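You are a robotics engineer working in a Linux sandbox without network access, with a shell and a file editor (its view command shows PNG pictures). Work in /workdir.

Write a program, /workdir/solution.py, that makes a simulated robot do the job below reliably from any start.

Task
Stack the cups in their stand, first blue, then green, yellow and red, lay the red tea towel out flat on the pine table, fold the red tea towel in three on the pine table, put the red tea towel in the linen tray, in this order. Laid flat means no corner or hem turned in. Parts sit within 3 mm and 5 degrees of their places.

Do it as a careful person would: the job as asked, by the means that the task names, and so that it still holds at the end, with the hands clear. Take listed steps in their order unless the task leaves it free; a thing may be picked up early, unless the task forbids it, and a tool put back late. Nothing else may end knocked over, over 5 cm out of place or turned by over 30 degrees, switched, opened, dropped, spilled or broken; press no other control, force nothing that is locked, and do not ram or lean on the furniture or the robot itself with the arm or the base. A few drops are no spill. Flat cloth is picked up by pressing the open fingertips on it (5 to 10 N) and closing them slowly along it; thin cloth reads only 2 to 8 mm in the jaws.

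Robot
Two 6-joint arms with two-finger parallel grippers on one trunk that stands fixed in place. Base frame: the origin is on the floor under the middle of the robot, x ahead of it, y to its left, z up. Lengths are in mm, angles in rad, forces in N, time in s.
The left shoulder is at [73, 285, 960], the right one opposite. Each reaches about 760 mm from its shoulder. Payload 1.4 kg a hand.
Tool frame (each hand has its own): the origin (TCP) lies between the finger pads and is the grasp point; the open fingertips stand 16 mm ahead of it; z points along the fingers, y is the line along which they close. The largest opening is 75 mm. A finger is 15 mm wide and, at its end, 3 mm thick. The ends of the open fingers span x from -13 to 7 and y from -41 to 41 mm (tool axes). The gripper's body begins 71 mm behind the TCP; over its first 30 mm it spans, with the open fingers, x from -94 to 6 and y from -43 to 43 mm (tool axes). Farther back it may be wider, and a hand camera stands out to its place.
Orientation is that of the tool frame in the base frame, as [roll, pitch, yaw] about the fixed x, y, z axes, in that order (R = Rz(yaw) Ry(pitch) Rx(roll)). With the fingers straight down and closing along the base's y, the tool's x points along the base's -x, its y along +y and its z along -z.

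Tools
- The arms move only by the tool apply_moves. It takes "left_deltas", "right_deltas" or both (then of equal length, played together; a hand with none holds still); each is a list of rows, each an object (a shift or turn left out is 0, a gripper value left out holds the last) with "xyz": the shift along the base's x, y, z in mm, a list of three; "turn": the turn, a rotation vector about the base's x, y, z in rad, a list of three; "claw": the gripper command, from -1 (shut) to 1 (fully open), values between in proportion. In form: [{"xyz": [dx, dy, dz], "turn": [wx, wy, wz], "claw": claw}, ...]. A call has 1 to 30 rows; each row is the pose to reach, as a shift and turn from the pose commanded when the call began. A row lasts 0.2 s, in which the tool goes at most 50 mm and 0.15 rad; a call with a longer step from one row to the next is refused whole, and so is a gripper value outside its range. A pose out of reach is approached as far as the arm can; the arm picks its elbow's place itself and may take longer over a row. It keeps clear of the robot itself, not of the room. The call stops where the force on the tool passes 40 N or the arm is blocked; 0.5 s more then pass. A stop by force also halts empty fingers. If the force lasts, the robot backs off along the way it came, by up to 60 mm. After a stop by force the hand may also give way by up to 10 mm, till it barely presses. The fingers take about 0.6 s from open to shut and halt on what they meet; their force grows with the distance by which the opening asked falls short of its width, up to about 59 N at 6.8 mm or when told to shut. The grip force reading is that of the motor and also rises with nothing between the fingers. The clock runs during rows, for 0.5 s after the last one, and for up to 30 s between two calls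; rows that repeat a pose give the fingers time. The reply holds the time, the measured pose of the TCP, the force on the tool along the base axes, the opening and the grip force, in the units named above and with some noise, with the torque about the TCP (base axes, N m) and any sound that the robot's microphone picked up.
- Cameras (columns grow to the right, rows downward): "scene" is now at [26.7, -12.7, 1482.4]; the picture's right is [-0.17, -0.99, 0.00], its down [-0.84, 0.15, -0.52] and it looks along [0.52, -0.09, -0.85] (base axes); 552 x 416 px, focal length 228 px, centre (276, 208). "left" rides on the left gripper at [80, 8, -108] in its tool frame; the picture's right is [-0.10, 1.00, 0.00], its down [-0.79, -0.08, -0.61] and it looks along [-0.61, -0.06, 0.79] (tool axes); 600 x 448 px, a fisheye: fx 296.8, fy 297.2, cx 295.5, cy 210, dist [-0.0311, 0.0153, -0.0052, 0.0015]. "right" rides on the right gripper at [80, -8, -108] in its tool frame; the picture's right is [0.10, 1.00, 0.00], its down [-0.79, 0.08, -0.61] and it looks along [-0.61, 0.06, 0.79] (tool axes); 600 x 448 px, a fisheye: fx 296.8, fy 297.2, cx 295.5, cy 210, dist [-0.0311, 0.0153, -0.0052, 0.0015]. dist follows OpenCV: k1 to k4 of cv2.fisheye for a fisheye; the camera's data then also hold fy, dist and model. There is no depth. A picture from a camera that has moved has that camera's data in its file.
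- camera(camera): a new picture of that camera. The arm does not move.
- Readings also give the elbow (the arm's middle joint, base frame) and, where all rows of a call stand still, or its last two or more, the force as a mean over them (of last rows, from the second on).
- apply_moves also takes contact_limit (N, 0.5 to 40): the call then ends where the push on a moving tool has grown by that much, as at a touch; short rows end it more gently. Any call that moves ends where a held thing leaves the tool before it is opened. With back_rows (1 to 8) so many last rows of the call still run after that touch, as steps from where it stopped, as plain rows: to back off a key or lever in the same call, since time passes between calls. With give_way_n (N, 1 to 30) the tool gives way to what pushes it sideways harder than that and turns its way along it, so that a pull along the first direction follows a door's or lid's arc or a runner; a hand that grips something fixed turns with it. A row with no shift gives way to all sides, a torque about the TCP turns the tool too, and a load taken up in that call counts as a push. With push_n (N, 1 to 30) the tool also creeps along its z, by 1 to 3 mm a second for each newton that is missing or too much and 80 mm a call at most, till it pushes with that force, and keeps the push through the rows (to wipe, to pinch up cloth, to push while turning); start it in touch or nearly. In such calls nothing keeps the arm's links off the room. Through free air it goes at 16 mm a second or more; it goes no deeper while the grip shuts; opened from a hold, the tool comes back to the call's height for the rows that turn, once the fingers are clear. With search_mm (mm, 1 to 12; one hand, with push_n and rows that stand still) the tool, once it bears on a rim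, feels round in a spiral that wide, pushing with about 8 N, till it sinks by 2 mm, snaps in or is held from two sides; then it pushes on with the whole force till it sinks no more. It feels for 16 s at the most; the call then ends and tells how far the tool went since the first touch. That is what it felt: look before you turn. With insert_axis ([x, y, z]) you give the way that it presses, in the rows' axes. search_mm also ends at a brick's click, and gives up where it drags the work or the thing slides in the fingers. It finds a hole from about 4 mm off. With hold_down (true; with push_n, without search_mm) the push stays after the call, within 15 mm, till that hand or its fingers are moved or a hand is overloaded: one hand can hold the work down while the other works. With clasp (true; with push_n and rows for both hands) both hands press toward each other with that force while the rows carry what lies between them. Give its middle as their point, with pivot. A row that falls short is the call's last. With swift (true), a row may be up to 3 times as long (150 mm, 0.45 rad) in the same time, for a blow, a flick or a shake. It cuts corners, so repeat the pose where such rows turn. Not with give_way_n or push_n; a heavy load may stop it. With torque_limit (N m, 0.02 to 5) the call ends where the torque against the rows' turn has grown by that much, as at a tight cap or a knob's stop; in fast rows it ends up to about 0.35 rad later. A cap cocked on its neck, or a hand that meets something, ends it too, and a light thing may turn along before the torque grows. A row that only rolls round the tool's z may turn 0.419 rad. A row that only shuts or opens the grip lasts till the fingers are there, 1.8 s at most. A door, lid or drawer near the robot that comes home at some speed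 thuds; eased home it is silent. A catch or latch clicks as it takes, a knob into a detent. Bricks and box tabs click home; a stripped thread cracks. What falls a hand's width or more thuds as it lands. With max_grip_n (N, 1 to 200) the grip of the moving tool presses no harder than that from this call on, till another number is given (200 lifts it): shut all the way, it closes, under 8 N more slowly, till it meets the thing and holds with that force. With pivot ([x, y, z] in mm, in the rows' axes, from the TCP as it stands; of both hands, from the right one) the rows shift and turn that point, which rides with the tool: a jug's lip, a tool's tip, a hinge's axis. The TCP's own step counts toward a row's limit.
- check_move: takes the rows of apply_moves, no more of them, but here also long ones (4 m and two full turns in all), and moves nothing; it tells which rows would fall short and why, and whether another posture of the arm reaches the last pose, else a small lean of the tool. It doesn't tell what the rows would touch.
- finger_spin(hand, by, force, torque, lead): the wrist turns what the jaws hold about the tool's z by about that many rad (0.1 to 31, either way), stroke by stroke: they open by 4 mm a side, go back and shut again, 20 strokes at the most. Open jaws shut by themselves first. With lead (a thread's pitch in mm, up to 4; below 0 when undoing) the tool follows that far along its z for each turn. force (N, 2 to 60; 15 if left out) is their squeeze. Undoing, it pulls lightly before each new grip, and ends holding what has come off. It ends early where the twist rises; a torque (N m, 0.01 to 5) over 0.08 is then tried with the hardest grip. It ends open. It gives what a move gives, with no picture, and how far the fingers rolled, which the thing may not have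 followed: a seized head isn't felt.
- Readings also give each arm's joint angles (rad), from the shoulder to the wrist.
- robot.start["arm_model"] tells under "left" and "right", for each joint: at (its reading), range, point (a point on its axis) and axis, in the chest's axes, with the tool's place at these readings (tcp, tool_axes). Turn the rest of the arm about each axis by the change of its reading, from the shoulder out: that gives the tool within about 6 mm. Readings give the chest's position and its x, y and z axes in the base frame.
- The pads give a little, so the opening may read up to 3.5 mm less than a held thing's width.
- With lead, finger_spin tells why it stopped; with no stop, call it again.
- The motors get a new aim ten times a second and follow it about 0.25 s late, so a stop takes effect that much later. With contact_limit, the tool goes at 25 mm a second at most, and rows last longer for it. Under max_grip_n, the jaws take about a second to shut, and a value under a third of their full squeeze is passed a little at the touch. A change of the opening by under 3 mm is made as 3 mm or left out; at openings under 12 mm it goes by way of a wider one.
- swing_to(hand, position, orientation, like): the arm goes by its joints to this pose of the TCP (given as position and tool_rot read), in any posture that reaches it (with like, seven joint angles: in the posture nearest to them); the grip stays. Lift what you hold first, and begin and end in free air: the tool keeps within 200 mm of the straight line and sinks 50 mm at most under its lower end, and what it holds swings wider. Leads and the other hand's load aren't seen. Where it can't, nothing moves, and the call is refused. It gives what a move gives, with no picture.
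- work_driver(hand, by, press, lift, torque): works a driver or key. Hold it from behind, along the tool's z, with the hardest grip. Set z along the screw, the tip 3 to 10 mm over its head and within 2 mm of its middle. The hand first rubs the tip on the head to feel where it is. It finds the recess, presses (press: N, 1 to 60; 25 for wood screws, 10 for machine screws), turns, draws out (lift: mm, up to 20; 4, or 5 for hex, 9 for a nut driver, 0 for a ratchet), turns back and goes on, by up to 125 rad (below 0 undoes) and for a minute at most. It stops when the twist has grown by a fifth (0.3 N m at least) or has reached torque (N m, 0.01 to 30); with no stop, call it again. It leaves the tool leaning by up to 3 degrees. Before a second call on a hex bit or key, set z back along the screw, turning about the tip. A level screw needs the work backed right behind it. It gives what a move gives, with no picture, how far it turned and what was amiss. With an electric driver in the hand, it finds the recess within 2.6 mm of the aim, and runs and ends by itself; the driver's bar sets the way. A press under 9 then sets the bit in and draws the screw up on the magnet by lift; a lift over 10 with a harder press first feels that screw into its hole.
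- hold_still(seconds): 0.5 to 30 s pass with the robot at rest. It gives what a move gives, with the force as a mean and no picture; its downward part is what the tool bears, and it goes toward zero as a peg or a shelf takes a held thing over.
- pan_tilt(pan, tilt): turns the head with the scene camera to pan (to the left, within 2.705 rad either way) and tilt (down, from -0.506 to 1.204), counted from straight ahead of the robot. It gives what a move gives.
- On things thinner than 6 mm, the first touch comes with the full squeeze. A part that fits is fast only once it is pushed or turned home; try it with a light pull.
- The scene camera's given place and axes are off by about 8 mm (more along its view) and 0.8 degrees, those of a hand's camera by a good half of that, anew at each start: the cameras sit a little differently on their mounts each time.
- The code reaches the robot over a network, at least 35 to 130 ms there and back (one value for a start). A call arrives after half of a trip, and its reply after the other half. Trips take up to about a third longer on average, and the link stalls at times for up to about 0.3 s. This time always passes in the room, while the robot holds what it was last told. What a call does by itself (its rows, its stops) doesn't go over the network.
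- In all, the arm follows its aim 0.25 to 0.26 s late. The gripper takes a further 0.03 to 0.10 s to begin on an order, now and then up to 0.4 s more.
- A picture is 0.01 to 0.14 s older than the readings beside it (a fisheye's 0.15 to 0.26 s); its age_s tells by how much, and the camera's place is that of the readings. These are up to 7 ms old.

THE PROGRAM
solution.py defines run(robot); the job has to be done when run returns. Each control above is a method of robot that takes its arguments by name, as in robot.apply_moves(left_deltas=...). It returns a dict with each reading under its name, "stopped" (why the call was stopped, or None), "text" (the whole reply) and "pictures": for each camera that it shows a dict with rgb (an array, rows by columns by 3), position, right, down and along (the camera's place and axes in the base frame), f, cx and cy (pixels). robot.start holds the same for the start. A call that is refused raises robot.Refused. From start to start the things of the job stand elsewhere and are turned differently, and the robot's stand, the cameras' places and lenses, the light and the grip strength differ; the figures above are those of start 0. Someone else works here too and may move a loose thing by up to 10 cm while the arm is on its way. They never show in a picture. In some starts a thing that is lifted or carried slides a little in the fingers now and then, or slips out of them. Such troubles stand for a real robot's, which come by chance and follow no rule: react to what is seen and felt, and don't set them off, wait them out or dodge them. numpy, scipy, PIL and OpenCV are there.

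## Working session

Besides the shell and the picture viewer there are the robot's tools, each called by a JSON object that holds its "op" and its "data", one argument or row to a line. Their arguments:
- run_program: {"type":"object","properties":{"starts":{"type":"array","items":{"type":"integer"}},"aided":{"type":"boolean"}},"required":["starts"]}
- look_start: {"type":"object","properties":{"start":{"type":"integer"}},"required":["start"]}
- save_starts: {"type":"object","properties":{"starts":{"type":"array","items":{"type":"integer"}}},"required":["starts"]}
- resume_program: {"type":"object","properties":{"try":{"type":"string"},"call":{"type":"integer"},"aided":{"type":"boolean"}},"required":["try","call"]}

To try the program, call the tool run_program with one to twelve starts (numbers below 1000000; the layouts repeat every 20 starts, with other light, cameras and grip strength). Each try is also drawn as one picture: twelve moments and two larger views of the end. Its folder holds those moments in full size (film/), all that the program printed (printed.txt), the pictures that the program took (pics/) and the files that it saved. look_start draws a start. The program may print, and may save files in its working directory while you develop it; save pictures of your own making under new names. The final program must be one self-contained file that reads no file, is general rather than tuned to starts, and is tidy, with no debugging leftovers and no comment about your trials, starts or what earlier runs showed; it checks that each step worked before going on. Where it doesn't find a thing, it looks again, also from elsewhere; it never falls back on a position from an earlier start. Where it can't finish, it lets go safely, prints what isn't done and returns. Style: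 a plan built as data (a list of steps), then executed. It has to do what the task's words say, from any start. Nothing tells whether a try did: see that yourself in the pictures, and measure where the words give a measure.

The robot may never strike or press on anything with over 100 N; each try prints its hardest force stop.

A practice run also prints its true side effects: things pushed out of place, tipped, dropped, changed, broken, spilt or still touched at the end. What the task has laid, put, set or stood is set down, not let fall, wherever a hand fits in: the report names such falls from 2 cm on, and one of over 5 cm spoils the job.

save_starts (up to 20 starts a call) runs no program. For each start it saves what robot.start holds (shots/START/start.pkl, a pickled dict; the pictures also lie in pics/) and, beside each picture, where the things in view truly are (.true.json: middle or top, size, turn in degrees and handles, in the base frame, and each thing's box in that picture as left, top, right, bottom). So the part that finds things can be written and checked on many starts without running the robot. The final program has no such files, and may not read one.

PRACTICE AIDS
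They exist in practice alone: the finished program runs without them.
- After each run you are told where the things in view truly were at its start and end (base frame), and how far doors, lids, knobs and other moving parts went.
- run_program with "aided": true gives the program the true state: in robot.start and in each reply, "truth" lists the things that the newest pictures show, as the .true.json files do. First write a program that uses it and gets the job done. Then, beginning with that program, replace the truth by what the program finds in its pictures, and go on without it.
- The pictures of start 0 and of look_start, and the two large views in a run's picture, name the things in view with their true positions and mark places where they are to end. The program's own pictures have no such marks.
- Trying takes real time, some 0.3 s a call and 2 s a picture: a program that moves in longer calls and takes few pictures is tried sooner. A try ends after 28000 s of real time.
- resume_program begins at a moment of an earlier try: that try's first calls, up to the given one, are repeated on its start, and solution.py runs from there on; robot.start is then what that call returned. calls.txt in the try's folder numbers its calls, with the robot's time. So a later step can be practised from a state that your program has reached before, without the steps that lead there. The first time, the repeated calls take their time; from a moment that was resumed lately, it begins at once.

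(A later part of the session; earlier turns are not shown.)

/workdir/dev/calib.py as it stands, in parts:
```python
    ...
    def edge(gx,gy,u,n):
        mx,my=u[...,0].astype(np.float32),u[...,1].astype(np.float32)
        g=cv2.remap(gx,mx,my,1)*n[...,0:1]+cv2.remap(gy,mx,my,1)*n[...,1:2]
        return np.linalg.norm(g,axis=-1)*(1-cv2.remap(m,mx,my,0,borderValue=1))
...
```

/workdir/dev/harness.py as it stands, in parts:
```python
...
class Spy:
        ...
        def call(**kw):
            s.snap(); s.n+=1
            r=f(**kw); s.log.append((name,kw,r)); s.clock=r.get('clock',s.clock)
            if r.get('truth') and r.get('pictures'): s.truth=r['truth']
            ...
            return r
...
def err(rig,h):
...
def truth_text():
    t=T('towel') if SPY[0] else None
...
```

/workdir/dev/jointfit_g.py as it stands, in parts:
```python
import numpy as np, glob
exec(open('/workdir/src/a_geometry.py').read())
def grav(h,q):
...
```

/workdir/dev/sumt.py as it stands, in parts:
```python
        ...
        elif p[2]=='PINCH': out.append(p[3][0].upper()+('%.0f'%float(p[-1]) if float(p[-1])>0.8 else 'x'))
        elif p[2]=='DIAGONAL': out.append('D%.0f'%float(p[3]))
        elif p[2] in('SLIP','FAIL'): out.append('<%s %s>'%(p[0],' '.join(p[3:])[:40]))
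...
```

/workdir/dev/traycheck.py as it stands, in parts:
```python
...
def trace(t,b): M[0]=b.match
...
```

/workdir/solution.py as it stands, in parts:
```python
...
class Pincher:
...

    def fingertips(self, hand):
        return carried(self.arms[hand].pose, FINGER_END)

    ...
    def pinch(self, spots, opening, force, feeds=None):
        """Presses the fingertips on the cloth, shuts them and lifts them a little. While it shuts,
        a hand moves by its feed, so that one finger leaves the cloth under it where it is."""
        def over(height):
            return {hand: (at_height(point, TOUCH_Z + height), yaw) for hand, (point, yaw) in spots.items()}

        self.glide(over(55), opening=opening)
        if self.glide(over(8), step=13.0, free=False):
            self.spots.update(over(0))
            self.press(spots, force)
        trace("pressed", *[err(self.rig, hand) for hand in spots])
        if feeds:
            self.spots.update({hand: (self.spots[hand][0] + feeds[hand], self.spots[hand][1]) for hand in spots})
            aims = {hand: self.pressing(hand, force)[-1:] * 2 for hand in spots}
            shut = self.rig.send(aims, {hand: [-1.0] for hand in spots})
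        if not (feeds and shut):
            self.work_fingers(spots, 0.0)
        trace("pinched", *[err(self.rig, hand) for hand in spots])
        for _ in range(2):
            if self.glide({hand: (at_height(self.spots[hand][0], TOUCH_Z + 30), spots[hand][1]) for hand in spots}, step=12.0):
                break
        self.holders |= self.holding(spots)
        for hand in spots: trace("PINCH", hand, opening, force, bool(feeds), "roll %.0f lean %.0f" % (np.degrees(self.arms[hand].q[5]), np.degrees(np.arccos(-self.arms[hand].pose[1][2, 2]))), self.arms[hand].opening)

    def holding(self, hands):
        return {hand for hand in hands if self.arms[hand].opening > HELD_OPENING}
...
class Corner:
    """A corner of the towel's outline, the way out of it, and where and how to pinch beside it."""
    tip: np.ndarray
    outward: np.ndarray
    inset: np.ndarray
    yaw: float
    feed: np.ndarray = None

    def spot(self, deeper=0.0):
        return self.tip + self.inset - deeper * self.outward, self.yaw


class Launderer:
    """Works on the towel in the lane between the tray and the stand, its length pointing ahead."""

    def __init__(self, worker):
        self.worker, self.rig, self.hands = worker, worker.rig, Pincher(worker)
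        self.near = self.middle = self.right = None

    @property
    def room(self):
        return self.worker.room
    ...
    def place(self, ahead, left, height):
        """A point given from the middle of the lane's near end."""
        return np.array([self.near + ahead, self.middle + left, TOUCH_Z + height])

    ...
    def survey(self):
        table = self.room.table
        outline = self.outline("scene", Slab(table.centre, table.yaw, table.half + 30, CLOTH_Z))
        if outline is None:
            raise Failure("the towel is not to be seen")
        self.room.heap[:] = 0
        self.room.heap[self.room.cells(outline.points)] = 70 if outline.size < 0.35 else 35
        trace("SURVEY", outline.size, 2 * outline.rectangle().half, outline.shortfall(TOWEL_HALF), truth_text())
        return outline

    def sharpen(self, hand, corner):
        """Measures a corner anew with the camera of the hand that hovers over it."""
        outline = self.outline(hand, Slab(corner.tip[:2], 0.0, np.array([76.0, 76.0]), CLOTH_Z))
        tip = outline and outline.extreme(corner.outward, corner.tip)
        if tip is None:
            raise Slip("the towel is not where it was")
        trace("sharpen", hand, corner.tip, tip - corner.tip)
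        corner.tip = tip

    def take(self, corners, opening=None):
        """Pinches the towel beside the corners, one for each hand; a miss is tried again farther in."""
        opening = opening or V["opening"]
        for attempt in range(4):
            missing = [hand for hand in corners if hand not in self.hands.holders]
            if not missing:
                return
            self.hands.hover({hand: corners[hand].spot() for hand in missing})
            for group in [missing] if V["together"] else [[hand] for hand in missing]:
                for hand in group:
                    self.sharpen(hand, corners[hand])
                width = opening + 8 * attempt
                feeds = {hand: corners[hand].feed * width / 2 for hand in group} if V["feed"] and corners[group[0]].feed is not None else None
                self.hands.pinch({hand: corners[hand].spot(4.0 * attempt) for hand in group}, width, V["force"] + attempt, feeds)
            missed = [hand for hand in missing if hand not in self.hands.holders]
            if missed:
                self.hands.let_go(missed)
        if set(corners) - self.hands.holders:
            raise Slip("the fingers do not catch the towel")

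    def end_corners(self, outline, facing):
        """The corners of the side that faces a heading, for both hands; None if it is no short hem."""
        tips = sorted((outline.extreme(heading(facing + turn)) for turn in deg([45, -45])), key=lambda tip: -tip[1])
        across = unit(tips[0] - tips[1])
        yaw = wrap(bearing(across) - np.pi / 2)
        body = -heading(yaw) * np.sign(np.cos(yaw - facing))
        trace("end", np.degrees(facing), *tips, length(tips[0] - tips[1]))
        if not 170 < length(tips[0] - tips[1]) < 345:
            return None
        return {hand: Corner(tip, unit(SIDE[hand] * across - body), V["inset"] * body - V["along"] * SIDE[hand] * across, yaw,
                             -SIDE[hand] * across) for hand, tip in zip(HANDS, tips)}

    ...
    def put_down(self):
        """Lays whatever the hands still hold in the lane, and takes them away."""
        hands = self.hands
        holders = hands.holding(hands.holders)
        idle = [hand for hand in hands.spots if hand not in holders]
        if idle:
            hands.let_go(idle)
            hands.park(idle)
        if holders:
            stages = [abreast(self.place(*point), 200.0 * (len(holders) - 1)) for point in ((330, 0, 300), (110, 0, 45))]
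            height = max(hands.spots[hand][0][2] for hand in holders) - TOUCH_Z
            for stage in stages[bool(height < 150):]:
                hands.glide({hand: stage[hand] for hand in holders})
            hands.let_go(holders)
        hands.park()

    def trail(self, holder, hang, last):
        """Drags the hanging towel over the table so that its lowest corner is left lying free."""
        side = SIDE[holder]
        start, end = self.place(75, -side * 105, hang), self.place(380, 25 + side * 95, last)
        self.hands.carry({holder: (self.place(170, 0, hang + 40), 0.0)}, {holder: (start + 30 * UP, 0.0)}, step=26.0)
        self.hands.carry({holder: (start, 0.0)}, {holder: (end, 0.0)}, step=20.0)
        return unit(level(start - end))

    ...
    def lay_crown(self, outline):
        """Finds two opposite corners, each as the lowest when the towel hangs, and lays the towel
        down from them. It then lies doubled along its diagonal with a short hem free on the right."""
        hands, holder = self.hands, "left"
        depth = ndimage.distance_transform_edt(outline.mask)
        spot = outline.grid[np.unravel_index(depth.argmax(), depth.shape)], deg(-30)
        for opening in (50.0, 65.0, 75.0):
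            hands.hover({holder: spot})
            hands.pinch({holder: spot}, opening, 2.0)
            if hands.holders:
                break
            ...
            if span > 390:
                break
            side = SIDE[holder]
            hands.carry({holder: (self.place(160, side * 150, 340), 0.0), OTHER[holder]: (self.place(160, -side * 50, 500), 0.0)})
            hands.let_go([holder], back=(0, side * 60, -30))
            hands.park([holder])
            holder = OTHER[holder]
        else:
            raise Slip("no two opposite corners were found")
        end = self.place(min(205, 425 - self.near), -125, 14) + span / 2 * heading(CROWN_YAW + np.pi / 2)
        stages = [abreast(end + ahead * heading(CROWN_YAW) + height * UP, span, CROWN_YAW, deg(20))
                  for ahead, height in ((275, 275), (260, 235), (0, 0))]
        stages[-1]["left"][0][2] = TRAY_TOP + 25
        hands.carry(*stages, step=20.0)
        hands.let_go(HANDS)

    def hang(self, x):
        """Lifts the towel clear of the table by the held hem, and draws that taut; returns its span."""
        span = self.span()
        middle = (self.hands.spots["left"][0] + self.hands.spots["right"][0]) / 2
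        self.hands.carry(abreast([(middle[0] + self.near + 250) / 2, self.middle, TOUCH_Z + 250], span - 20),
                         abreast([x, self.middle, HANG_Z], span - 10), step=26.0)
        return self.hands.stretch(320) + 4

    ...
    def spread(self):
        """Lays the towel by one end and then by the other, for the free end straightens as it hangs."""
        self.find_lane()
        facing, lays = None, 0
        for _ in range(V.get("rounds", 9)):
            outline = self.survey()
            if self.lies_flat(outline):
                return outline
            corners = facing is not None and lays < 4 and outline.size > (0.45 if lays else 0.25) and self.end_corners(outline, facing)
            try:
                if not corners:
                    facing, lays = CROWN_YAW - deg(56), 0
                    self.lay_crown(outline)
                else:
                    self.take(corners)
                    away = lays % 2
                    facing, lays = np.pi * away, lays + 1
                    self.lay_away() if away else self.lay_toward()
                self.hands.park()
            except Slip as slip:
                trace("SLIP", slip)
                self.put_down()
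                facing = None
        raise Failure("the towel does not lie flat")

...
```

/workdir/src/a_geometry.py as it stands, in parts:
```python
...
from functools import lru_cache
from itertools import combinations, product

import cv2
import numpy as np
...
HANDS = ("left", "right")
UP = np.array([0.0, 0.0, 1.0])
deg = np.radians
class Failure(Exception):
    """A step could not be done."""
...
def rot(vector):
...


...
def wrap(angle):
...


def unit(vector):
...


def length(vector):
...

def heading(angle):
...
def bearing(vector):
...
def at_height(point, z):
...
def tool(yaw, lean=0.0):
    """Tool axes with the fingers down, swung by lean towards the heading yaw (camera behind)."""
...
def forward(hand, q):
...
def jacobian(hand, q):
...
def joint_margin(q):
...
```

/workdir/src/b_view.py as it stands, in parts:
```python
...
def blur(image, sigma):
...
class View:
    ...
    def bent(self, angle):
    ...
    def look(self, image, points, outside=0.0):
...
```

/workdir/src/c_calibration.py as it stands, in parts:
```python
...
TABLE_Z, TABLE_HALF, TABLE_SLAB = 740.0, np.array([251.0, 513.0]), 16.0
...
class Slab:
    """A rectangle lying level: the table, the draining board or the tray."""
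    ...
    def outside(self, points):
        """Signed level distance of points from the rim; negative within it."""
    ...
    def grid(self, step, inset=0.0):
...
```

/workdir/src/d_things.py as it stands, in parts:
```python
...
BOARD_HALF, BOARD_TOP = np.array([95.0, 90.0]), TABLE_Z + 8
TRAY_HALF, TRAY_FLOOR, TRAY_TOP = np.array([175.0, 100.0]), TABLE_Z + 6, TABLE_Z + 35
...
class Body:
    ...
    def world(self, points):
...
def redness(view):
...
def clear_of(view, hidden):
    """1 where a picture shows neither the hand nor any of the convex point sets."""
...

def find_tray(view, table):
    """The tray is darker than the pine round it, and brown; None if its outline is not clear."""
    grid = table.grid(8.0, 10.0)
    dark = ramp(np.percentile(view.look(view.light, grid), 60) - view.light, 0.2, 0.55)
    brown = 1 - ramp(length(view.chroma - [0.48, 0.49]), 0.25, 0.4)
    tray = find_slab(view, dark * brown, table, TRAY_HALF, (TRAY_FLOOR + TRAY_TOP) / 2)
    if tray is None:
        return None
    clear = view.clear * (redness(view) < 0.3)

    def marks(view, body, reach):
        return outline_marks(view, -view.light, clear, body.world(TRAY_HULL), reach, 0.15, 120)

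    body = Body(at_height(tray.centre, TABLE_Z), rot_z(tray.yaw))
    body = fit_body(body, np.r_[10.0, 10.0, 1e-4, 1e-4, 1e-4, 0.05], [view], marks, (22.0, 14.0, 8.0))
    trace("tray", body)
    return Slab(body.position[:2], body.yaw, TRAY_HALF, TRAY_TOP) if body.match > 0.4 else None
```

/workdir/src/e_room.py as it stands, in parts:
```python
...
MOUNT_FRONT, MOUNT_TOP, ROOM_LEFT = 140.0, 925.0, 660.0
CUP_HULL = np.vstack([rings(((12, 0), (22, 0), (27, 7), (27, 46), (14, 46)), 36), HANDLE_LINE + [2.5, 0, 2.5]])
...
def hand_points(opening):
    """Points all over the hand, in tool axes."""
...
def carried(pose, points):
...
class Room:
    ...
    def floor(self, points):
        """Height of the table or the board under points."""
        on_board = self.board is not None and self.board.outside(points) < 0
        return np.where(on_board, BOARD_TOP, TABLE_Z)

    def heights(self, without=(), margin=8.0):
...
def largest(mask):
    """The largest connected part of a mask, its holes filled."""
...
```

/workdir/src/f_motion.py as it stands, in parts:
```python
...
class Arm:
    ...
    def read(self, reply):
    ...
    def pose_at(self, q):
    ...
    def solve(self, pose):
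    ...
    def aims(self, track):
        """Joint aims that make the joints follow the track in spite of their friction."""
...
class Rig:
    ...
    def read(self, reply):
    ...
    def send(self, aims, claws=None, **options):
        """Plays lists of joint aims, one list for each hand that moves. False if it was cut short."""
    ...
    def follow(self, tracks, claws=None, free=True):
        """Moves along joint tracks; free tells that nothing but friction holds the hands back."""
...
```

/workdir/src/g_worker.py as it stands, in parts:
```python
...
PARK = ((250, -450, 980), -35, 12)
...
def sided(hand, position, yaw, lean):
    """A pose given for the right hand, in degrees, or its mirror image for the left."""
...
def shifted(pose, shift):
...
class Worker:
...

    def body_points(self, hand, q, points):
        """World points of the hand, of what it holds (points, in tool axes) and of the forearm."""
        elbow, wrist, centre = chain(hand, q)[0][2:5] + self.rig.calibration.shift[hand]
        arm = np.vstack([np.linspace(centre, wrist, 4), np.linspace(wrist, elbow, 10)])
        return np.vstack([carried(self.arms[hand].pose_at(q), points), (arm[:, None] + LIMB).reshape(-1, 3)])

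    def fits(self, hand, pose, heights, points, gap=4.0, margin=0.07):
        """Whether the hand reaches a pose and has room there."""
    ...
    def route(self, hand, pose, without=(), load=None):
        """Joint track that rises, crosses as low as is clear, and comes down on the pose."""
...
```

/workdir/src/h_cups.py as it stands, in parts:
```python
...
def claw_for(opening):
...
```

```bash
cd /workdir; cp -r src dev/src_022; cat > src/i_pinching.py <<'E'


# ---------------------------------------------------------------- handling cloth

OTHER = {"left": "right", "right": "left"}
SIDE = {"left": 1, "right": -1}
FINGER_END = np.array([2.0, 0.0, 16.0])
TOUCH_Z = TABLE_Z + 6
JOINT_STIFFNESS = 1000 * np.array([80.0, 80.0, 80.0, 10.0, 10.0, 10.0])
HELD_OPENING, EASY_ELBOW = 0.8, 1.1
POSTURES = sorted((0.8 * toe ** 2 + lean ** 2, toe, lean)
                  for toe, lean in product(deg(np.arange(-96, 97, 6)), deg(np.arange(-24, 118, 3))))
PINCH_POSTURES = [(cost, toe, lean) for cost, toe, lean in POSTURES if abs(toe) < deg(55) and lean < deg(64)]


class Slip(Failure):
    """The cloth was not caught, or did not stay in the fingers."""


class Spot(NamedTuple):
    """A place for the fingertips. They close across the heading yaw; tilt swings them ahead of the robot."""
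    point: np.ndarray
    yaw: float = 0.0
    tilt: float = 0.0

    def at(self, height):
        return self._replace(point=at_height(self.point, TOUCH_Z + height))

    def by(self, shift):
        return self._replace(point=self.point + shift)


def level(vector):
    return np.asarray(vector, float) * [1, 1, 0]


def abreast(middle, span, yaw=0.0, toe=0.0):
    """Spots for both hands, side by side."""
    across = heading(yaw + np.pi / 2)
    return {hand: Spot(middle + SIDE[hand] * span / 2 * across, yaw - SIDE[hand] * toe) for hand in HANDS}


class Pincher:
    """Takes hold of cloth and moves it."""

    def __init__(self, worker):
        self.worker, self.rig, self.arms = worker, worker.rig, worker.arms
        self.spots, self.holders = {}, set()
        self.heights = None

    def mind_room(self):
        self.heights = self.worker.room.heights({"towel"}, 8.0)
        self.heights[self.heights <= BOARD_TOP] = TABLE_Z - 8

    def posture(self, hand, spots, postures=POSTURES, margin=0.07):
        """Joint angles that put the fingertips on the hand's spot: as upright and as true to its heading
        as the room, the other hand and an easy bend of the elbow allow. None if there are none."""
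        point, yaw, tilt = spots[hand]
        other = level(spots[OTHER[hand]].point - point) if OTHER[hand] in spots else np.array([0, -2000.0 * SIDE[hand], 0])
        points, least, best = hand_points(50.0), np.inf, None
        for cost, toe, lean in postures:
            if cost > least:
                break
            axes = rot([0, -tilt, 0]) @ tool(yaw + toe, lean)
            pose = point - axes @ FINGER_END + 5 * abs(np.sin(lean)) * UP, axes
            q = self.arms[hand].solve(pose)
            cost += 4 * max(EASY_ELBOW - q[2], 0) ** 2
            if (cost < least and joint_margin(q) > margin
                    and ((carried(pose, points) - point) @ unit(other)).max() < length(other) / 2 - 10
                    and self.worker.fits(hand, pose, self.heights, points, 2.0, margin)):
                least, best = cost, q
        return best

    def can_pinch(self, hand, spots):
        return self.posture(hand, {**self.spots, **spots}, PINCH_POSTURES) is not None

    def fingertips(self, hand):
        return carried(self.arms[hand].pose, FINGER_END)

    def joints(self, hand):
        """Joint angles for the hand's spot, or for one a little above it."""
        for rise in (0, 10, 20, 45):
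            q = self.posture(hand, {**self.spots, hand: self.spots[hand].by(rise * UP)})
            if q is not None:
                return q
        raise Slip("the %s hand cannot reach %s" % (hand, np.round(self.spots[hand].point)))

    def glide(self, *stages, step=22.0, opening=None, free=True):
        """Takes the fingertips along straight lines through the stages, each a spot for every hand."""
        tracks, before = {hand: [self.arms[hand].goal] for hand in stages[0]}, dict(self.spots)
        try:
            for stage in stages:
                parts = int(max(length(spot.point - self.spots[hand].point) for hand, spot in stage.items()) / 45) + 1
                first = dict(self.spots)
                for share in np.linspace(0, 1, parts + 1)[1:]:
                    self.spots.update({hand: Spot(*(a + share * (b - a) for a, b in zip(first[hand], spot)))
                                       for hand, spot in stage.items()})
                    goals = {hand: self.joints(hand) for hand in stage}
                    rows = max(max(length(forward(hand, q)[0] - forward(hand, tracks[hand][-1])[0]) / step,
                                   np.abs(q - tracks[hand][-1]).max() / (0.006 * step)) for hand, q in goals.items())
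                    for hand, q in goals.items():
                        tracks[hand] += list(np.linspace(tracks[hand][-1], q, max(round(rows), 1) + 1)[1:])
        except Slip:
            self.spots = before
            raise
        claws = None if opening is None else {hand: [claw_for(opening)] for hand in tracks}
        done = self.rig.follow({hand: track[1:] for hand, track in tracks.items()}, claws, free)
        if not done:
            self.spots.update({hand: self.spots[hand]._replace(point=self.fingertips(hand)) for hand in tracks})
        return done

    def carry(self, *stages, step=20.0):
        """A glide during which the cloth has to stay in the fingers."""
        for _ in range(3):
            done = self.glide(*stages, step=step, free=False)
            if self.holding(self.holders) != self.holders:
                break
            if done:
                return
            hand = min(stages[0])
            stages = stages[np.argmin([length(stage[hand].point - self.spots[hand].point) for stage in stages]):]
        raise Slip("the towel slipped")

    def moved(self, hands, shift):
        return {hand: self.spots[hand].by(shift) for hand in hands}

    def hover(self, spots):
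        """Brings the open hands to where their fingers point at the spots from a little way off."""
        self.spots.update({hand: spot.by(10 * UP) for hand, spot in spots.items()})
        poses = {hand: self.arms[hand].pose_at(self.joints(hand)) for hand in spots}
        poses = {hand: shifted(pose, 10 * UP - 85 * pose[1][:, 2]) for hand, pose in poses.items()}
        self.spots.update({hand: spots[hand]._replace(point=carried(pose, FINGER_END)) for hand, pose in poses.items()})
        self.rig.follow({hand: self.worker.route(hand, pose) for hand, pose in poses.items()}, {hand: [1.0] for hand in spots})

    def bear(self, hand, force, shifts):
        """Joint aims that take the goal through the shifts and press the fingertips down without
        letting them slide."""
        arm = self.arms[hand]
        track = [arm.solve(shifted(arm.pose_at(arm.goal), shift)) for shift in shifts]
        arm.goal = track[-1]
        give = jacobian(hand, arm.goal)[:3].T @ -UP / JOINT_STIFFNESS
        return [aim + part * give for aim, part in zip(arm.aims(track)[0], np.broadcast_to(force, len(track)))]

    def press(self, hands, force):
        """Presses the fingertips down on their spots, going deeper till the table is felt."""
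        for hand in hands:
            self.arms[hand].goal = self.joints(hand)
        done = self.rig.send({hand: self.bear(hand, force * np.linspace(0, 1, 4), np.zeros((4, 3))) for hand in hands})
        for _ in range(3):
            hands = [hand for hand in hands if self.arms[hand].force[2] < 0.55 * force]
            if not done or not hands:
                break
            done = self.rig.send({hand: self.bear(hand, force, [-3.5 * UP]) for hand in hands})
        return done

    def stroke(self, shifts, force, *openings):
        """Moves the pressing fingertips along the cloth, a row for each opening."""
        shares = np.linspace(0, 1, len(openings) + 1)[1:, None]
        self.spots.update({hand: self.spots[hand].by(shift) for hand, shift in shifts.items()})
        return self.rig.send({hand: self.bear(hand, force, shares * shift) for hand, shift in shifts.items()},
                             {hand: [claw_for(opening) for opening in openings] for hand in shifts})

    def work_fingers(self, hands, *openings):
        return self.rig.call([{hand: (self.arms[hand].aim, claw_for(opening)) for hand in hands} for opening in openings], {})

    def pinch(self, spots, opening, force, feeds=None):
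        """Presses the fingertips on the cloth, shuts them and lifts them a little. While it shuts,
        a hand moves along its feed, so that one finger leaves the cloth under it where it is."""
        self.glide({hand: spot.by(55 * UP) for hand, spot in spots.items()}, opening=opening)
        pressed = self.glide({hand: spot.by(8 * UP) for hand, spot in spots.items()}, step=13.0, free=False)
        self.spots.update(spots)
        pressed = self.press(spots, force if pressed else force / 2)
        trace("pressed", *[err(self.rig, hand) for hand in spots])
        if not (pressed and feeds and self.stroke({hand: feeds[hand] * opening / 2 for hand in spots}, force, 0.0, 0.0)):
            self.work_fingers(spots, 0.0)
        trace("pinched", *[err(self.rig, hand) for hand in spots])
        for _ in range(2):
            if self.glide({hand: self.spots[hand].at(30) for hand in spots}, step=12.0, free=False):
                break
        self.holders |= self.holding(spots)
        for hand in spots: trace("PINCH", hand, opening, force, bool(feeds), "roll %.0f lean %.0f elbow %.2f" % (np.degrees(self.arms[hand].q[5]), np.degrees(np.arccos(-self.arms[hand].pose[1][2, 2])), self.arms[hand].q[2]), self.arms[hand].opening)

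    def holding(self, hands):
        return {hand for hand in hands if self.arms[hand].opening > HELD_OPENING}

    def rise(self, hands):
        self.holders -= set(hands)
        self.glide(self.moved(hands, 25 * UP), self.moved(hands, 90 * UP), step=18.0, free=False)

    def let_go(self, hands, opening=40.0):
        self.work_fingers(hands, opening / 2, opening)
        self.rise(hands)

    def smooth_out(self, ways, opening, force):
        """Lets go with the fingertips on the table, so that the outer finger draws the pleat out."""
        self.spots.update({hand: self.spots[hand].at(0) for hand in ways})
        self.rig.send({hand: self.bear(hand, 0.0, [np.zeros(3)]) for hand in ways})
        self.press(ways, force)
        trace("smooth", *[err(self.rig, hand) for hand in ways])
        openings = np.linspace(0, opening, 5)
        if not self.stroke({hand: way * opening / 2 for hand, way in ways.items()}, force, *openings[1:]):
            self.work_fingers(ways, opening)
        trace("smoothed", *[err(self.rig, hand) for hand in ways])
        self.rise(ways)

    def park(self, hands=HANDS):
        self.spots = {hand: spot for hand, spot in self.spots.items() if hand not in hands}
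        self.rig.follow({hand: self.worker.route(hand, sided(hand, *PARK)) for hand in hands}, {hand: [1.0] for hand in hands})

    def span(self):
        return length(self.spots["left"].point - self.spots["right"].point)

    def stretch(self, most):
        """Parts the hands till the cloth between them pulls; returns how far apart they then are."""
        while True:
            across = unit(self.spots["left"].point - self.spots["right"].point)
            apart = length(self.fingertips("left") - self.fingertips("right"))
            trace("stretch", self.span(), apart, self.arms["left"].opening, self.arms["right"].opening)
            if self.span() - apart > 14 or self.span() > most:
                return apart
            self.carry({hand: self.spots[hand].by(13 * SIDE[hand] * across) for hand in HANDS}, step=14.0)
E
python3 - <<'E'
p='/workdir/src/i_pinching.py'; s=open(p).read()
s=s.replace("        self.rig.send({hand: self.bear(hand, 0.0, [np.zeros(3)]) for hand in ways})\n",""); open(p,'w').write(s)
p='/workdir/src/a_geometry.py'; s=open(p).read()
s=s.replace("from itertools import combinations, product\n","from itertools import combinations, product\nfrom typing import NamedTuple\n"); open(p,'w').write(s)
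E
cat > src/j_outline.py <<'E'


# ---------------------------------------------------------------- the towel as it lies

TOWEL_HALF = np.array([225.0, 150.0])
CLOTH_Z, PLAN_STEP, BORDER_STEP = TABLE_Z + 2, 2.0, 3.0


def disc(radius):
    size = 2 * int(round(radius / PLAN_STEP)) + 1
    return cv2.getStructuringElement(cv2.MORPH_ELLIPSE, (size, size))


class Outline:
    """The towel from above, as one picture shows it. size is the share of its full area that it covers."""

    def __init__(self, view, area, hidden=()):
        self.grid = area.grid(PLAN_STEP)
        seen = view.look(clear_of(view, hidden), self.grid) > 0.99
        red = blur(view.look(redness(view).astype(np.float32), self.grid), 0.7) * seen
        red = red > np.clip(0.27 * np.percentile(red, 99), 0.09, 0.22)
        solid = cv2.morphologyEx(red.astype(np.uint8), cv2.MORPH_OPEN, disc(2))
        self.mask = largest(cv2.morphologyEx(solid, cv2.MORPH_CLOSE, disc(12)))
        self.size = self.mask.sum() * PLAN_STEP ** 2 / (4 * TOWEL_HALF.prod())
        self.points = self.grid[self.mask]
        self.border = self.trace_border() if self.size > 0.004 else None

    def trace_border(self):
        cells = max(cv2.findContours(self.mask.astype(np.uint8), cv2.RETR_EXTERNAL, cv2.CHAIN_APPROX_NONE)[0], key=len)[:, 0]
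        points = ndimage.gaussian_filter1d(self.grid[cells[:, 1], cells[:, 0]], 1.0, 0, mode="wrap")
        way = np.r_[0, np.cumsum(length(np.diff(points, axis=0)))]
        return np.array([np.interp(np.arange(0, way[-1], BORDER_STEP), way, values) for values in points.T]).T

    def extreme(self, way, near=None, reach=50.0):
        """The point of the border that lies farthest along a way, of those near a point; or None."""
        border = self.border if near is None else self.border[length(level(self.border - near)) < reach]
        if not len(border):
            return None
        depth = border @ way
        return border[depth > depth.max() - 1.5].mean(0)

    def around(self, point, radius=60.0):
        return self.points[length(level(self.points - point)) < radius]

    def angle(self, tip, radius=60.0):
        """The angle that the cloth fills round a point of the border."""
        return 2 * len(self.around(tip, radius)) * (PLAN_STEP / radius) ** 2

    def inmost(self):
        """Points of the towel, those deepest within its outline first."""
        depth = ndimage.distance_transform_edt(self.mask)[::6, ::6]
        return self.grid[::6, ::6][depth > 0][np.argsort(-depth[depth > 0])]

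    def rectangle(self):
        """The smallest rectangle round the towel, its x along the side that points ahead."""
        centre, sides, angle = cv2.minAreaRect(self.border[:, :2].astype(np.float32))
        quarters = int(round(angle / 90))
        return Slab(np.array(centre), deg(angle - 90 * quarters), np.roll(sides, quarters) / 2 + PLAN_STEP / 2, CLOTH_Z)

    def shortfall(self, half):
        """How far the border is from a rectangle of the given size, where it is so most."""
        fitted = self.rectangle()
        rim = Slab(fitted.centre, fitted.yaw, half, CLOTH_Z)
        gaps = cdist(rim.world(rim.rim(4.0, 0.0)[0]), self.border)
        return float(max(gaps.min(1).max(), gaps.min(0).max()))
E
cat > src/k_towel.py <<'E'


# ---------------------------------------------------------------- spreading, folding and putting away the towel

TOWEL_LENGTH, TOWEL_WIDTH = 2 * TOWEL_HALF
PACKET_HALF = TOWEL_HALF / [3, 1]
HANG_Z, NEAREST_X, CROWN_YAW = TOUCH_Z + 490, 240.0, deg(20)
PINCH_OPENING, PINCH_FORCE, SMOOTH_FORCE = 46.0, 9.0, 4.0
CREASE_INSET = 30.0
V = dict(crown=400.0, rest=24.0, packet=54.0, smooth=4.0, wide=62.0)


@dataclass
class Corner:
    """A corner of the towel's outline, the way out of it, and where and how to pinch beside it."""
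    tip: np.ndarray
    outward: np.ndarray
    inset: np.ndarray
    yaw: float
    feed: np.ndarray = None


class Launderer:
    """Works on the towel in the lane between the tray and the stand, its length pointing ahead."""

    def __init__(self, worker):
        self.worker, self.rig, self.hands = worker, worker.rig, Pincher(worker)
        self.near = self.middle = None
        self.doubted = False

    @property
    def room(self):
        return self.worker.room

    def find_lane(self):
        """The table's near edge, and the middle of a lane that keeps off the tray and the stand."""
        room = self.room
        self.hands.mind_room()
        self.near = room.table.centre[0] - TABLE_HALF[0] + 4
        heights, middles = room.heights({"towel"}, 0.0), np.arange(-200.0, 250.0, 4.0)
        things = (heights > TABLE_Z + 3) & (room.table.outside(room.grid) < -5) & (room.grid[..., 0] > MOUNT_FRONT)
        gaps = np.abs(room.grid[things][:, 1] - middles[:, None]) - TOWEL_HALF[1]
        tall = gaps[:, heights[things] > TRAY_TOP].min(1, initial=np.inf)
        cost = 4 * np.maximum(26 - gaps.min(1), 0) + 3 * np.maximum(45 - tall, 0) + np.maximum(105 - tall, 0)
        self.middle = middles[(cost + 0.1 * np.abs(middles)).argmin()]

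    def place(self, ahead, left, height):
        """A point given from the middle of the lane's near end."""
        return np.array([self.near + ahead, self.middle + left, TOUCH_Z + height])

    def in_lane(self, span, *path):
        """Stages for both hands in the lane, from pairs of x and height."""
        return [abreast(self.place(x - self.near, 0, height), span) for x, height in path]

    def outline(self, view, area):
        outline = Outline(view, area, [cup.world(CUP_HULL) for colour, cup in self.room.cups.items() if colour == "red"])
        return None if outline.border is None else outline

    def survey(self, whole=True):
        """The towel as the scene camera sees it; with whole, the things round it are found anew too."""
        table, view = self.room.table, self.rig.look("scene")
        if whole:
            self.worker.check_stock(view)
            self.find_lane()
        outline = self.outline(view, Slab(table.centre, table.yaw, table.half + 30, CLOTH_Z))
        if outline is None:
            raise Failure("the towel is not to be seen")
        self.room.heap[:] = 0
        self.room.heap[self.room.cells(outline.points)] = 70 if outline.size < 0.35 else 35
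        trace("SURVEY", outline.size, 2 * outline.rectangle().half, outline.shortfall(TOWEL_HALF), outline.shortfall(PACKET_HALF), "lane", self.middle, truth_text())
        return outline

    def sharpen(self, hand, corner, doubt):
        """Measures a corner anew with a hand's camera; False if it is not within the doubt of its place."""
        outline = self.outline(self.rig.look(hand), Slab(corner.tip[:2], 0.0, np.full(2, doubt + 50), CLOTH_Z))
        tip = outline and outline.extreme(corner.outward, corner.tip, doubt + 25)
        trace("sharpen", hand, corner.tip, None if tip is None else tip - corner.tip)
        if tip is None or length(tip - corner.tip) > doubt:
            return False
        corner.tip = tip
        return True

    def spots_for(self, corners, deeper=0.0):
        """Where to pinch beside the corners: a little farther in, if a hand has no room there."""
        def spot(corner, depth):
            point = corner.tip + corner.inset - depth * corner.outward
            return Spot(at_height(point, TOUCH_Z - TABLE_Z + self.room.floor(point)), corner.yaw)

        spots = {hand: spot(corner, deeper) for hand, corner in corners.items()}
        for hand, corner in corners.items():
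            for depth in deeper + np.array([0, 8, 16, 28, 42]):
                spots[hand] = spot(corner, depth)
                if self.hands.can_pinch(hand, spots):
                    break
            else:
                raise Slip("the %s hand has no room to pinch" % hand)
        return spots

    def take(self, corners, opening=PINCH_OPENING, force=PINCH_FORCE):
        """Pinches the towel beside the corners, one for each hand; a miss is tried again farther in.
        Where a hand's camera does not bear a corner out, the scene camera is asked once more."""
        missing = corners
        for attempt in range(4):
            self.hands.hover(self.spots_for(missing))
            agreed = [self.sharpen(hand, corner, 25.0) for hand, corner in missing.items()]
            if not attempt:
                self.doubted = not (all(agreed) or self.doubted)
                if self.doubted:
                    raise Slip("the towel is not where it was")
            feeds = {hand: corner.feed for hand, corner in missing.items() if corner.feed is not None}
            self.hands.pinch(self.spots_for(missing, 4.0 * attempt), opening + 6 * attempt, force + attempt, feeds)
            missing = {hand: corner for hand, corner in corners.items() if hand not in self.hands.holders}
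            if not missing:
                return
            self.hands.let_go(missing)
        raise Slip("the fingers do not catch the towel")

    def end_corners(self, outline, facing, inset=10.0):
        """The corners of the side that faces a heading, for both hands; None if it is no short hem."""
        first = outline.extreme(heading(facing - deg(45)))
        tips = sorted((first, outline.extreme(heading(facing + deg(45)), first, TOWEL_WIDTH + 40)), key=lambda tip: -tip[1])
        across = unit(tips[0] - tips[1])
        yaw = wrap(bearing(across) - np.pi / 2)
        body = -heading(yaw) * np.sign(np.cos(yaw - facing))
        trace("end", np.degrees(facing), *tips, length(tips[0] - tips[1]), np.degrees([outline.angle(tip) for tip in tips]))
        if length(tips[0] - tips[1]) < 190 or max(map(outline.angle, tips)) > deg(140):
            return None
        return {hand: Corner(tip, unit(SIDE[hand] * across - body), inset * body - 24 * SIDE[hand] * across, yaw,
                             -SIDE[hand] * across) for hand, tip in zip(HANDS, tips)}

    def put_down(self):
        """Lays whatever the hands still hold in the lane, and takes them away."""
        hands = self.hands
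        holders = hands.holding(hands.holders)
        idle = [hand for hand in hands.spots if hand not in holders]
        if idle:
            hands.let_go(idle)
            hands.park(idle)
        if holders:
            if max(hands.spots[hand].point[2] for hand in holders) > TOUCH_Z + 60:
                for point in (330, 0, 300), (130, 0, 35):
                    stage = abreast(self.place(*point), 200.0 * (len(holders) - 1))
                    hands.glide({hand: stage[hand] for hand in holders}, free=False)
            hands.let_go(holders)
        hands.park()

    def take_anywhere(self, hand, outline):
        hands = self.hands
        spots = (Spot(at_height(point, TOUCH_Z - TABLE_Z + self.room.floor(point)), -SIDE[hand] * deg(30)) for point in outline.inmost())
        spot = next((spot for spot in spots if hands.can_pinch(hand, {hand: spot})), None)
        for opening in (50.0, 65.0, 75.0) if spot else ():
            hands.hover({hand: spot})
            hands.pinch({hand: spot}, opening, 3.0 if outline.size < 0.3 else PINCH_FORCE)
            if hands.holders:
                return
            hands.let_go([hand])
        raise Slip("the fingers do not catch the towel")

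    def trail(self, holder, hang, last):
        """Drags the hanging towel over the table so that its lowest corner is left lying free."""
        side = SIDE[holder]
        start, end = self.place(75, -20 - side * 85, hang), self.place(380, 25 + side * 95, last)
        self.hands.carry({holder: Spot(self.place(170, 0, hang + 40))}, {holder: Spot(start + 30 * UP)}, step=26.0)
        self.hands.carry({holder: Spot(start)}, {holder: Spot(end)})
        return unit(level(start - end))

    def take_tail(self, hand, way):
        for _ in range(2):
            outline = self.survey(whole=False)
            tip = outline.extreme(way)
            outward = unit(tip - outline.around(tip, 70.0).mean(0))
            self.doubted = True
            return self.take({hand: Corner(tip, outward, -20 * outward, bearing(-outward))})

    def lay_crown(self, outline):
        """Finds two opposite corners, each as the lowest when the towel hangs, and lays the towel
        down from them. It then lies doubled along its diagonal with a short hem free on the right."""
        hands = self.hands
        self.take_anywhere("left", outline)
        way = self.trail("left", 370, 70)
        hands.let_go(["left"])
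        hands.park(["left"])
        holder = "right"
        self.take_tail(holder, way)
        for _ in range(3):
            self.take_tail(OTHER[holder], self.trail(holder, 480, 190))
            hands.carry(abreast(self.place(220, 60, V["crown"]), 380, 0.0, deg(20)))
            span = hands.stretch(505)
            trace("DIAGONAL", span, truth_text())
            self.rig.look("scene")
            if span > 400:
                break
            side = SIDE[holder]
            hands.carry({holder: Spot(self.place(160, side * 150, 340)), OTHER[holder]: Spot(self.place(160, -side * 50, 500))})
            hands.let_go([holder])
            hands.park([holder])
            holder = OTHER[holder]
        else:
            raise Slip("no two opposite corners were found")
        end = self.place(min(205, 425 - self.near), -125, 14) + span / 2 * heading(CROWN_YAW + np.pi / 2)
        stages = [abreast(end + ahead * heading(CROWN_YAW) + height * UP, span, CROWN_YAW, deg(20))
                  for ahead, height in ((285, 300), (260, 235), (0, 0))]
        stages[-1]["left"].point[2] = TRAY_TOP + 25
        hands.carry(*stages)
        hands.let_go(HANDS)

    def hang(self, x):
        """Lifts the towel clear of the table by the held hem, and draws that taut; returns its span."""
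        span = self.hands.span()
        middle = (self.hands.spots["left"].point + self.hands.spots["right"].point) / 2
        self.hands.carry(*self.in_lane(span - 12, ((middle[0] + self.near + 250) / 2, 250), (x, HANG_Z - TOUCH_Z)), step=26.0)
        return self.hands.stretch(320) + 2

    def lay_toward(self, corners):
        """Hangs the towel by the corners and drags it toward the robot, so that its far end lies smooth."""
        self.take(corners)
        span, last = self.hang(590.0), max(NEAREST_X, self.near + 20)
        self.hands.carry(*self.in_lane(span, (650, 470), (last, 190), (last + 50, 14)))
        self.hands.let_go(HANDS)

    def lay_away(self, corners):
        """Hangs the towel by its far corners and lays it out, drawing it up over the table's edge."""
        wanted, reach = self.near + TOWEL_LENGTH + 12, self.farthest(TOWEL_WIDTH - 2 * PINCH_OPENING)
        inset = np.clip(wanted - reach, 10, 45)
        for corner in corners.values():
            corner.inset = corner.inset - (inset - 10) * heading(corner.yaw)
        self.take(corners)
        span, far = self.hang(self.near + 90), min(wanted - inset, reach)
        trace("away", wanted, reach, inset, span)
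        self.hands.carry(*self.in_lane(span, (self.near - 25, 470), (self.near - 15, 400), (self.near + 200, 200),
                                       (far - 70, 35), (far, 6)), step=18.0)
        self.hands.smooth_out({hand: heading(SIDE[hand] * np.pi / 2) for hand in HANDS}, V["wide"], V["smooth"])

    def farthest(self, span):
        """How far ahead both hands can bring their fingertips down with their elbows still bent."""
        for x in np.arange(770.0, 600.0, -5.0):
            spots = self.in_lane(span, (x, 0))[0]
            postures = [self.hands.posture(hand, spots) for hand in HANDS]
            if all(q is not None and q[2] > 0.72 for q in postures):
                return x
        return 600.0

    def lies_flat(self, outline):
        return outline.size > 0.92 and outline.shortfall(TOWEL_HALF) < 20

    def spread(self):
        """Lays the towel by one end and then by the other, for the free end straightens as it hangs."""
        facing, lays = None, 0
        for _ in range(V.get("rounds", 24)):
            outline = self.survey()
            if self.lies_flat(outline):
                return outline
            corners = facing is not None and lays < 6 and outline.size > 0.3 and self.end_corners(outline, facing)
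            try:
                if corners:
                    lays += 1
                    trace("DO", "away" if facing == 0 else "toward")
                    self.lay_away(corners) if facing == 0 else self.lay_toward(corners)
                    facing = np.pi if facing == 0 else 0
                else:
                    facing, lays = CROWN_YAW - deg(56), 0
                    self.lay_crown(outline)
                self.hands.park()
            except Slip as slip:
                trace("SLIP", slip)
                self.put_down()
        raise Failure("the towel does not lie flat")

    def fold(self, outline):
        """Pinches a crease across the towel a third of the way along, draws the towel back within
        easy reach, and lays the crease on the far hem, which leaves three layers."""
        hands, towel = self.hands, outline.rectangle()
        ahead, left = heading(towel.yaw), heading(towel.yaw + np.pi / 2)

        def corner(hand, x, end, along):
            side = SIDE[hand]
            return Corner(towel.world([x, side * towel.half[1]]), unit(end * ahead + side * left),
                          along * ahead - CREASE_INSET * side * left, towel.yaw + side * np.pi / 2)

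        self.take({hand: corner(hand, -towel.half[0], -1, towel.half[0] * 2 / 3) for hand in HANDS})
        span = hands.span()
        far = max(self.near + 190, 470.0) - towel.centre[0]

        def stage(back, height):
            return abreast(towel.world([far - back, 0], TOUCH_Z + height), span, towel.yaw, -np.pi / 2)

        hands.carry({hand: spot.by(-30 * ahead).at(150) for hand, spot in hands.spots.items()}, stage(V.get("back", 190), 160), step=16.0)
        self.rig.look("scene")
        ends = {hand: corner(hand, far, 1, 0.0) for hand in HANDS}
        for hand in HANDS:
            self.sharpen(hand, ends[hand], 45.0)
        trace("far", truth_text())
        hem = ends["left"].tip - ends["right"].tip
        middle, yaw = (ends["left"].tip + ends["right"].tip) / 2, bearing(hem) - np.pi / 2
        hands.carry(*[abreast(at_height(middle - back * heading(yaw), TOUCH_Z + height), span, yaw, -np.pi / 2)
                      for back, height in ((150, 100), (80, 50), (V["rest"] + 10, 18), (V["rest"], 8))], step=14.0)
        trace("laid", *[err(self.rig, hand) for hand in HANDS])
        self.rig.look("left")
        hands.let_go(HANDS, 26.0)
        hands.park()

    def put_away(self, outline):
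        """Pinches a rib across the folded towel's left end, and lays the towel lengthwise into the tray."""
        hands, packet = self.hands, outline.rectangle()
        ahead, left, opening = heading(packet.yaw), heading(packet.yaw + np.pi / 2), V["packet"]
        inset = opening / 2 + 6
        self.take({"left": Corner(packet.world(packet.half), unit(ahead + left), -packet.half[0] * ahead - inset * left, packet.yaw)},
                  opening, PINCH_FORCE + 3)
        hang = 2 * packet.half[1] - inset - opening / 2
        hands.carry({"left": Spot(packet.world([0, 30], TOUCH_Z + 160), packet.yaw)},
                    {"left": Spot(packet.world([0, -20], TOUCH_Z + hang + 60), packet.yaw)}, step=18.0)
        self.worker.check_stock(self.rig.look("scene"))
        tray = self.room.tray
        last = packet.half[1] - hang

        def over(x, height):
            point = tray.world([x, 0], TOUCH_Z + height)
            return {"left": Spot(point, tray.yaw + np.pi / 2, np.clip((point[0] + 0.7 * height - 480) / 260, 0, 1.3))}

        hands.carry(over(0, hang + 60), over(last + hang + 40, hang + 55))
        self.rig.look("scene")
        hands.carry(over(last + hang + 20, hang + 10), over(last + 45, 55), over(last, 14), step=16.0)
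        self.rig.look("left")
        hands.smooth_out({"left": -heading(tray.yaw)}, opening, V["smooth"])
        hands.park()
E
python3 - <<'E'
p='/workdir/src/e_room.py'; s=open(p).read()
s=s.replace('''        """Height of the table or the board under points."""
        on_board = self.board is not None and self.board.outside(points) < 0
        return np.where(on_board, BOARD_TOP, TABLE_Z)
''','''        """Height of the table, the board or the tray's floor under points."""
        on_board, in_tray = (slab is not None and slab.outside(points) < 0 for slab in (self.board, self.tray))
        return np.where(on_board, BOARD_TOP, np.where(in_tray, TRAY_FLOOR, TABLE_Z))
'''); open(p,'w').write(s)
p='/workdir/src/d_things.py'; s=open(p).read()
s=s.replace('def find_tray(view, table):','def find_tray(view, table, least=0.4):').replace('if body.match > 0.4 else None','if body.match > least else None').replace('    trace("tray", body)\n','')
open(p,'w').write(s)
p='/workdir/src/g_worker.py'; s=open(p).read()
s=s.replace('''    def body_points(''','''    def check_stock(self, view):
        """Follows the things that may have been moved since they were last seen."""
        room = self.room
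        room.tray = find_tray(view, room.table, 0.85) or room.tray

    def body_points('''); open(p,'w').write(s)
p='/workdir/src/i_pinching.py'; s=open(p).read()
s=s.replace('''        self.spots.update({hand: self.spots[hand].at(0) for hand in ways})
''','''        self.spots.update({hand: self.on_floor(self.spots[hand]) for hand in ways})
''').replace('''    def fingertips(''','''    def on_floor(self, spot):
        return spot.at(self.worker.room.floor(spot.point) - TABLE_Z)

    def fingertips('''); open(p,'w').write(s)
p='/workdir/src/k_towel.py'; s=open(p).read()
s=s.replace('''            point = corner.tip + corner.inset - depth * corner.outward
            return Spot(at_height(point, TOUCH_Z - TABLE_Z + self.room.floor(point)), corner.yaw)
''','''            return self.hands.on_floor(Spot(corner.tip + corner.inset - depth * corner.outward, corner.yaw))
''').replace('''Spot(at_height(point, TOUCH_Z - TABLE_Z + self.room.floor(point)), -SIDE[hand] * deg(30))''','''hands.on_floor(Spot(point, -SIDE[hand] * deg(30)))''')
s=s.replace('''        for _ in range(2):
            outline = self.survey(whole=False)
            tip = outline.extreme(way)
            outward = unit(tip - outline.around(tip, 70.0).mean(0))
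            self.doubted = True
            return self.take({hand: Corner(tip, outward, -20 * outward, bearing(-outward))})
''','''        outline = self.survey(whole=False)
        tip = outline.extreme(way)
        outward = unit(tip - outline.around(tip, 70.0).mean(0))
        self.doubted = True
        self.take({hand: Corner(tip, outward, -20 * outward, bearing(-outward))})
''')
open(p,'w').write(s)
E
cat dev/fake.py dev/fake2.py
```

```text
# fake.py : runs solution.py on perfect arms, to catch reach errors and bugs. usage: fake.py run call
import sys,os,pickle,numpy as np
from scipy.spatial.transform import Rotation as Ro
sys.path.insert(0,'/workdir'); os.makedirs('/tmp/fake',exist_ok=True); os.chdir('/tmp/fake')
import solution as S
class Fake:
    class Refused(Exception): pass
    def __init__(s,run,call,corners=None):
        log=pickle.load(open('/workdir/runs/%s/log.pkl'%run,'rb')); s.last=dict([e for e in log[:call+1] if e and 'left_position' in e[2]][-1][2]); s.start=s.last; s.t=0
        s.pics={n:p for e in log if e for n,p in e[2].get('pictures',{}).items()}
        st=pickle.load(open('/workdir/runs/%s/states.pkl'%run,'rb'))[call]; s.aim={h:st['arms'][h]['aim'] for h in S.HANDS}; s.corners=corners; s.crown=100; s.claw={h:1 for h in S.HANDS}
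    def reply(s,pics={}):
        r=dict(s.last); r.update(stopped=None,pictures=pics,clock=s.t)
        for h,(p,R) in s.aim.items(): r[h+'_position']=p.tolist(); r[h+'_tool_rot']=Ro.from_matrix(R).as_euler('xyz').tolist(); r[h+'_opening']=max(2,37.5*(1+s.claw[h]))
        r['truth']=[dict(name='towel',lies_open=0,top_z=0,own_corners=s.corners(s))]
        return r
    def apply_moves(s,**kw):
        for h in S.HANDS:
            rows=kw.get(h+'_deltas')
            if not rows: continue
            p,R=s.aim[h]; worst=9
            for row in rows:
                pose=(p+row['xyz'],S.rot(row['turn'])@R); worst=min(worst,S.joint_margin(S.inverse(h,*pose))); s.claw[h]=row.get('claw',s.claw[h])
            if worst<0.02: print('  margin',S.SPY[0].n,h,round(worst,3),pose[0].round(),S.inverse(h,*pose))
            s.aim[h]=pose; n=len(rows)
        s.t+=0.2*n+0.6; return s.reply()
    def camera(s,camera): return s.reply({camera:s.pics[camera]})
    def hold_still(s,seconds): s.t+=seconds; return s.reply()
    def pan_tilt(s,**k): return s.reply()
    def swing_to(s,**k): return s.reply()
def corners(s):
    h=max(S.HANDS,key=lambda h:s.aim[h][0][2]-1000*s.claw[h]); p=s.aim[h][0]
    if p[2]>1250: return [list(p+d) for d in ([10,0,-470],[0,30,-400],[0,0,-20],[30,0,-250])]
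    if p[2]>850 and s.claw[h]<0:
        k=-1 if h=='left' else 1
        return [[p[0],p[1]+k*260,741],[p[0]+40,p[1]+k*200,741],list(p),[p[0]-30,p[1]+k*100,760]]
    if s.t>s.crown: return [[300,130,741],[690,130,741],[690,-130,741],[300,-130,741]]
    return [[300,-120,741],[510,240,741],[300,350,741],[510,7,741]]
if __name__=='__main__':
    S.run(Fake(sys.argv[1],int(sys.argv[2]),corners)); print(open('trace.txt').read()[-int(sys.argv[3]) if len(sys.argv)>3 else -300:])
# fake2.py dx dy : towel chain on perfect arms with made-up outlines
import sys; sys.path.insert(0,'/workdir/dev')
from fake import *
import cv2,time
dx,dy=float(sys.argv[1]),float(sys.argv[2])
def poly(pts,area):
    o=S.Outline.__new__(S.Outline); o.area=area; o.grid=area.grid(2.0); m=np.zeros(o.grid.shape[:2],np.uint8)
    idx=(area.local(np.c_[pts,np.zeros(len(pts))])+area.half)/2; cv2.fillPoly(m,[np.round(idx[:,::-1]).astype(np.int32)],1)
    o.mask=m>0; o.size=m.sum()*4/135000; o.points=o.grid[o.mask]; o.border=o.trace_border(); return o
R=lambda a,b,c,d:[(a,c),(b,c),(b,d),(a,d)]
def seq(L):
    n=L.near
    return [R(150,290,-60,100),[(80,-100),(200,-30),(300,150),(200,120)],[(80,100),(200,120),(300,-30),(200,-40)],[(205,-125),(383,116),(312,312),(40,325)],R(260-n,660-n,-150,150),R(15,465,-150,150),R(20,630-n,-150,150),R(325-n,630-n,-150,150),R(325-n,478-n,-150,150),R(100,400,200,350)]
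cur=[None,0]
def outline(L,camera,area):
    if camera=='scene': cur[0]=np.array(seq(L)[cur[1]],float)+[L.near,L.middle]; cur[1]+=1
    return poly(cur[0],area)
S.Launderer.outline=outline
old=S.Launderer.__init__
def init(L,w):
    old(L,w); r=w.room; r.cups={}; d=np.array([dx,dy]); r.table.centre+=d; r.tray.centre+=d; r.board.centre+=d; r.stand.position[:2]+=d
    if len(sys.argv)>3: r.stand.position[1]=float(sys.argv[3])
S.Launderer.__init__=init
t=time.time(); S.run(Fake('013_start12',27,lambda s:[[0,0,0]]*4)); print('cpu',time.time()-t)
print(''.join(l[:110].rstrip()+'\n' for l in open('trace.txt') if any(k in l for k in ('lane','SLIP','FAIL','PINCH','SURVEY'))))
```

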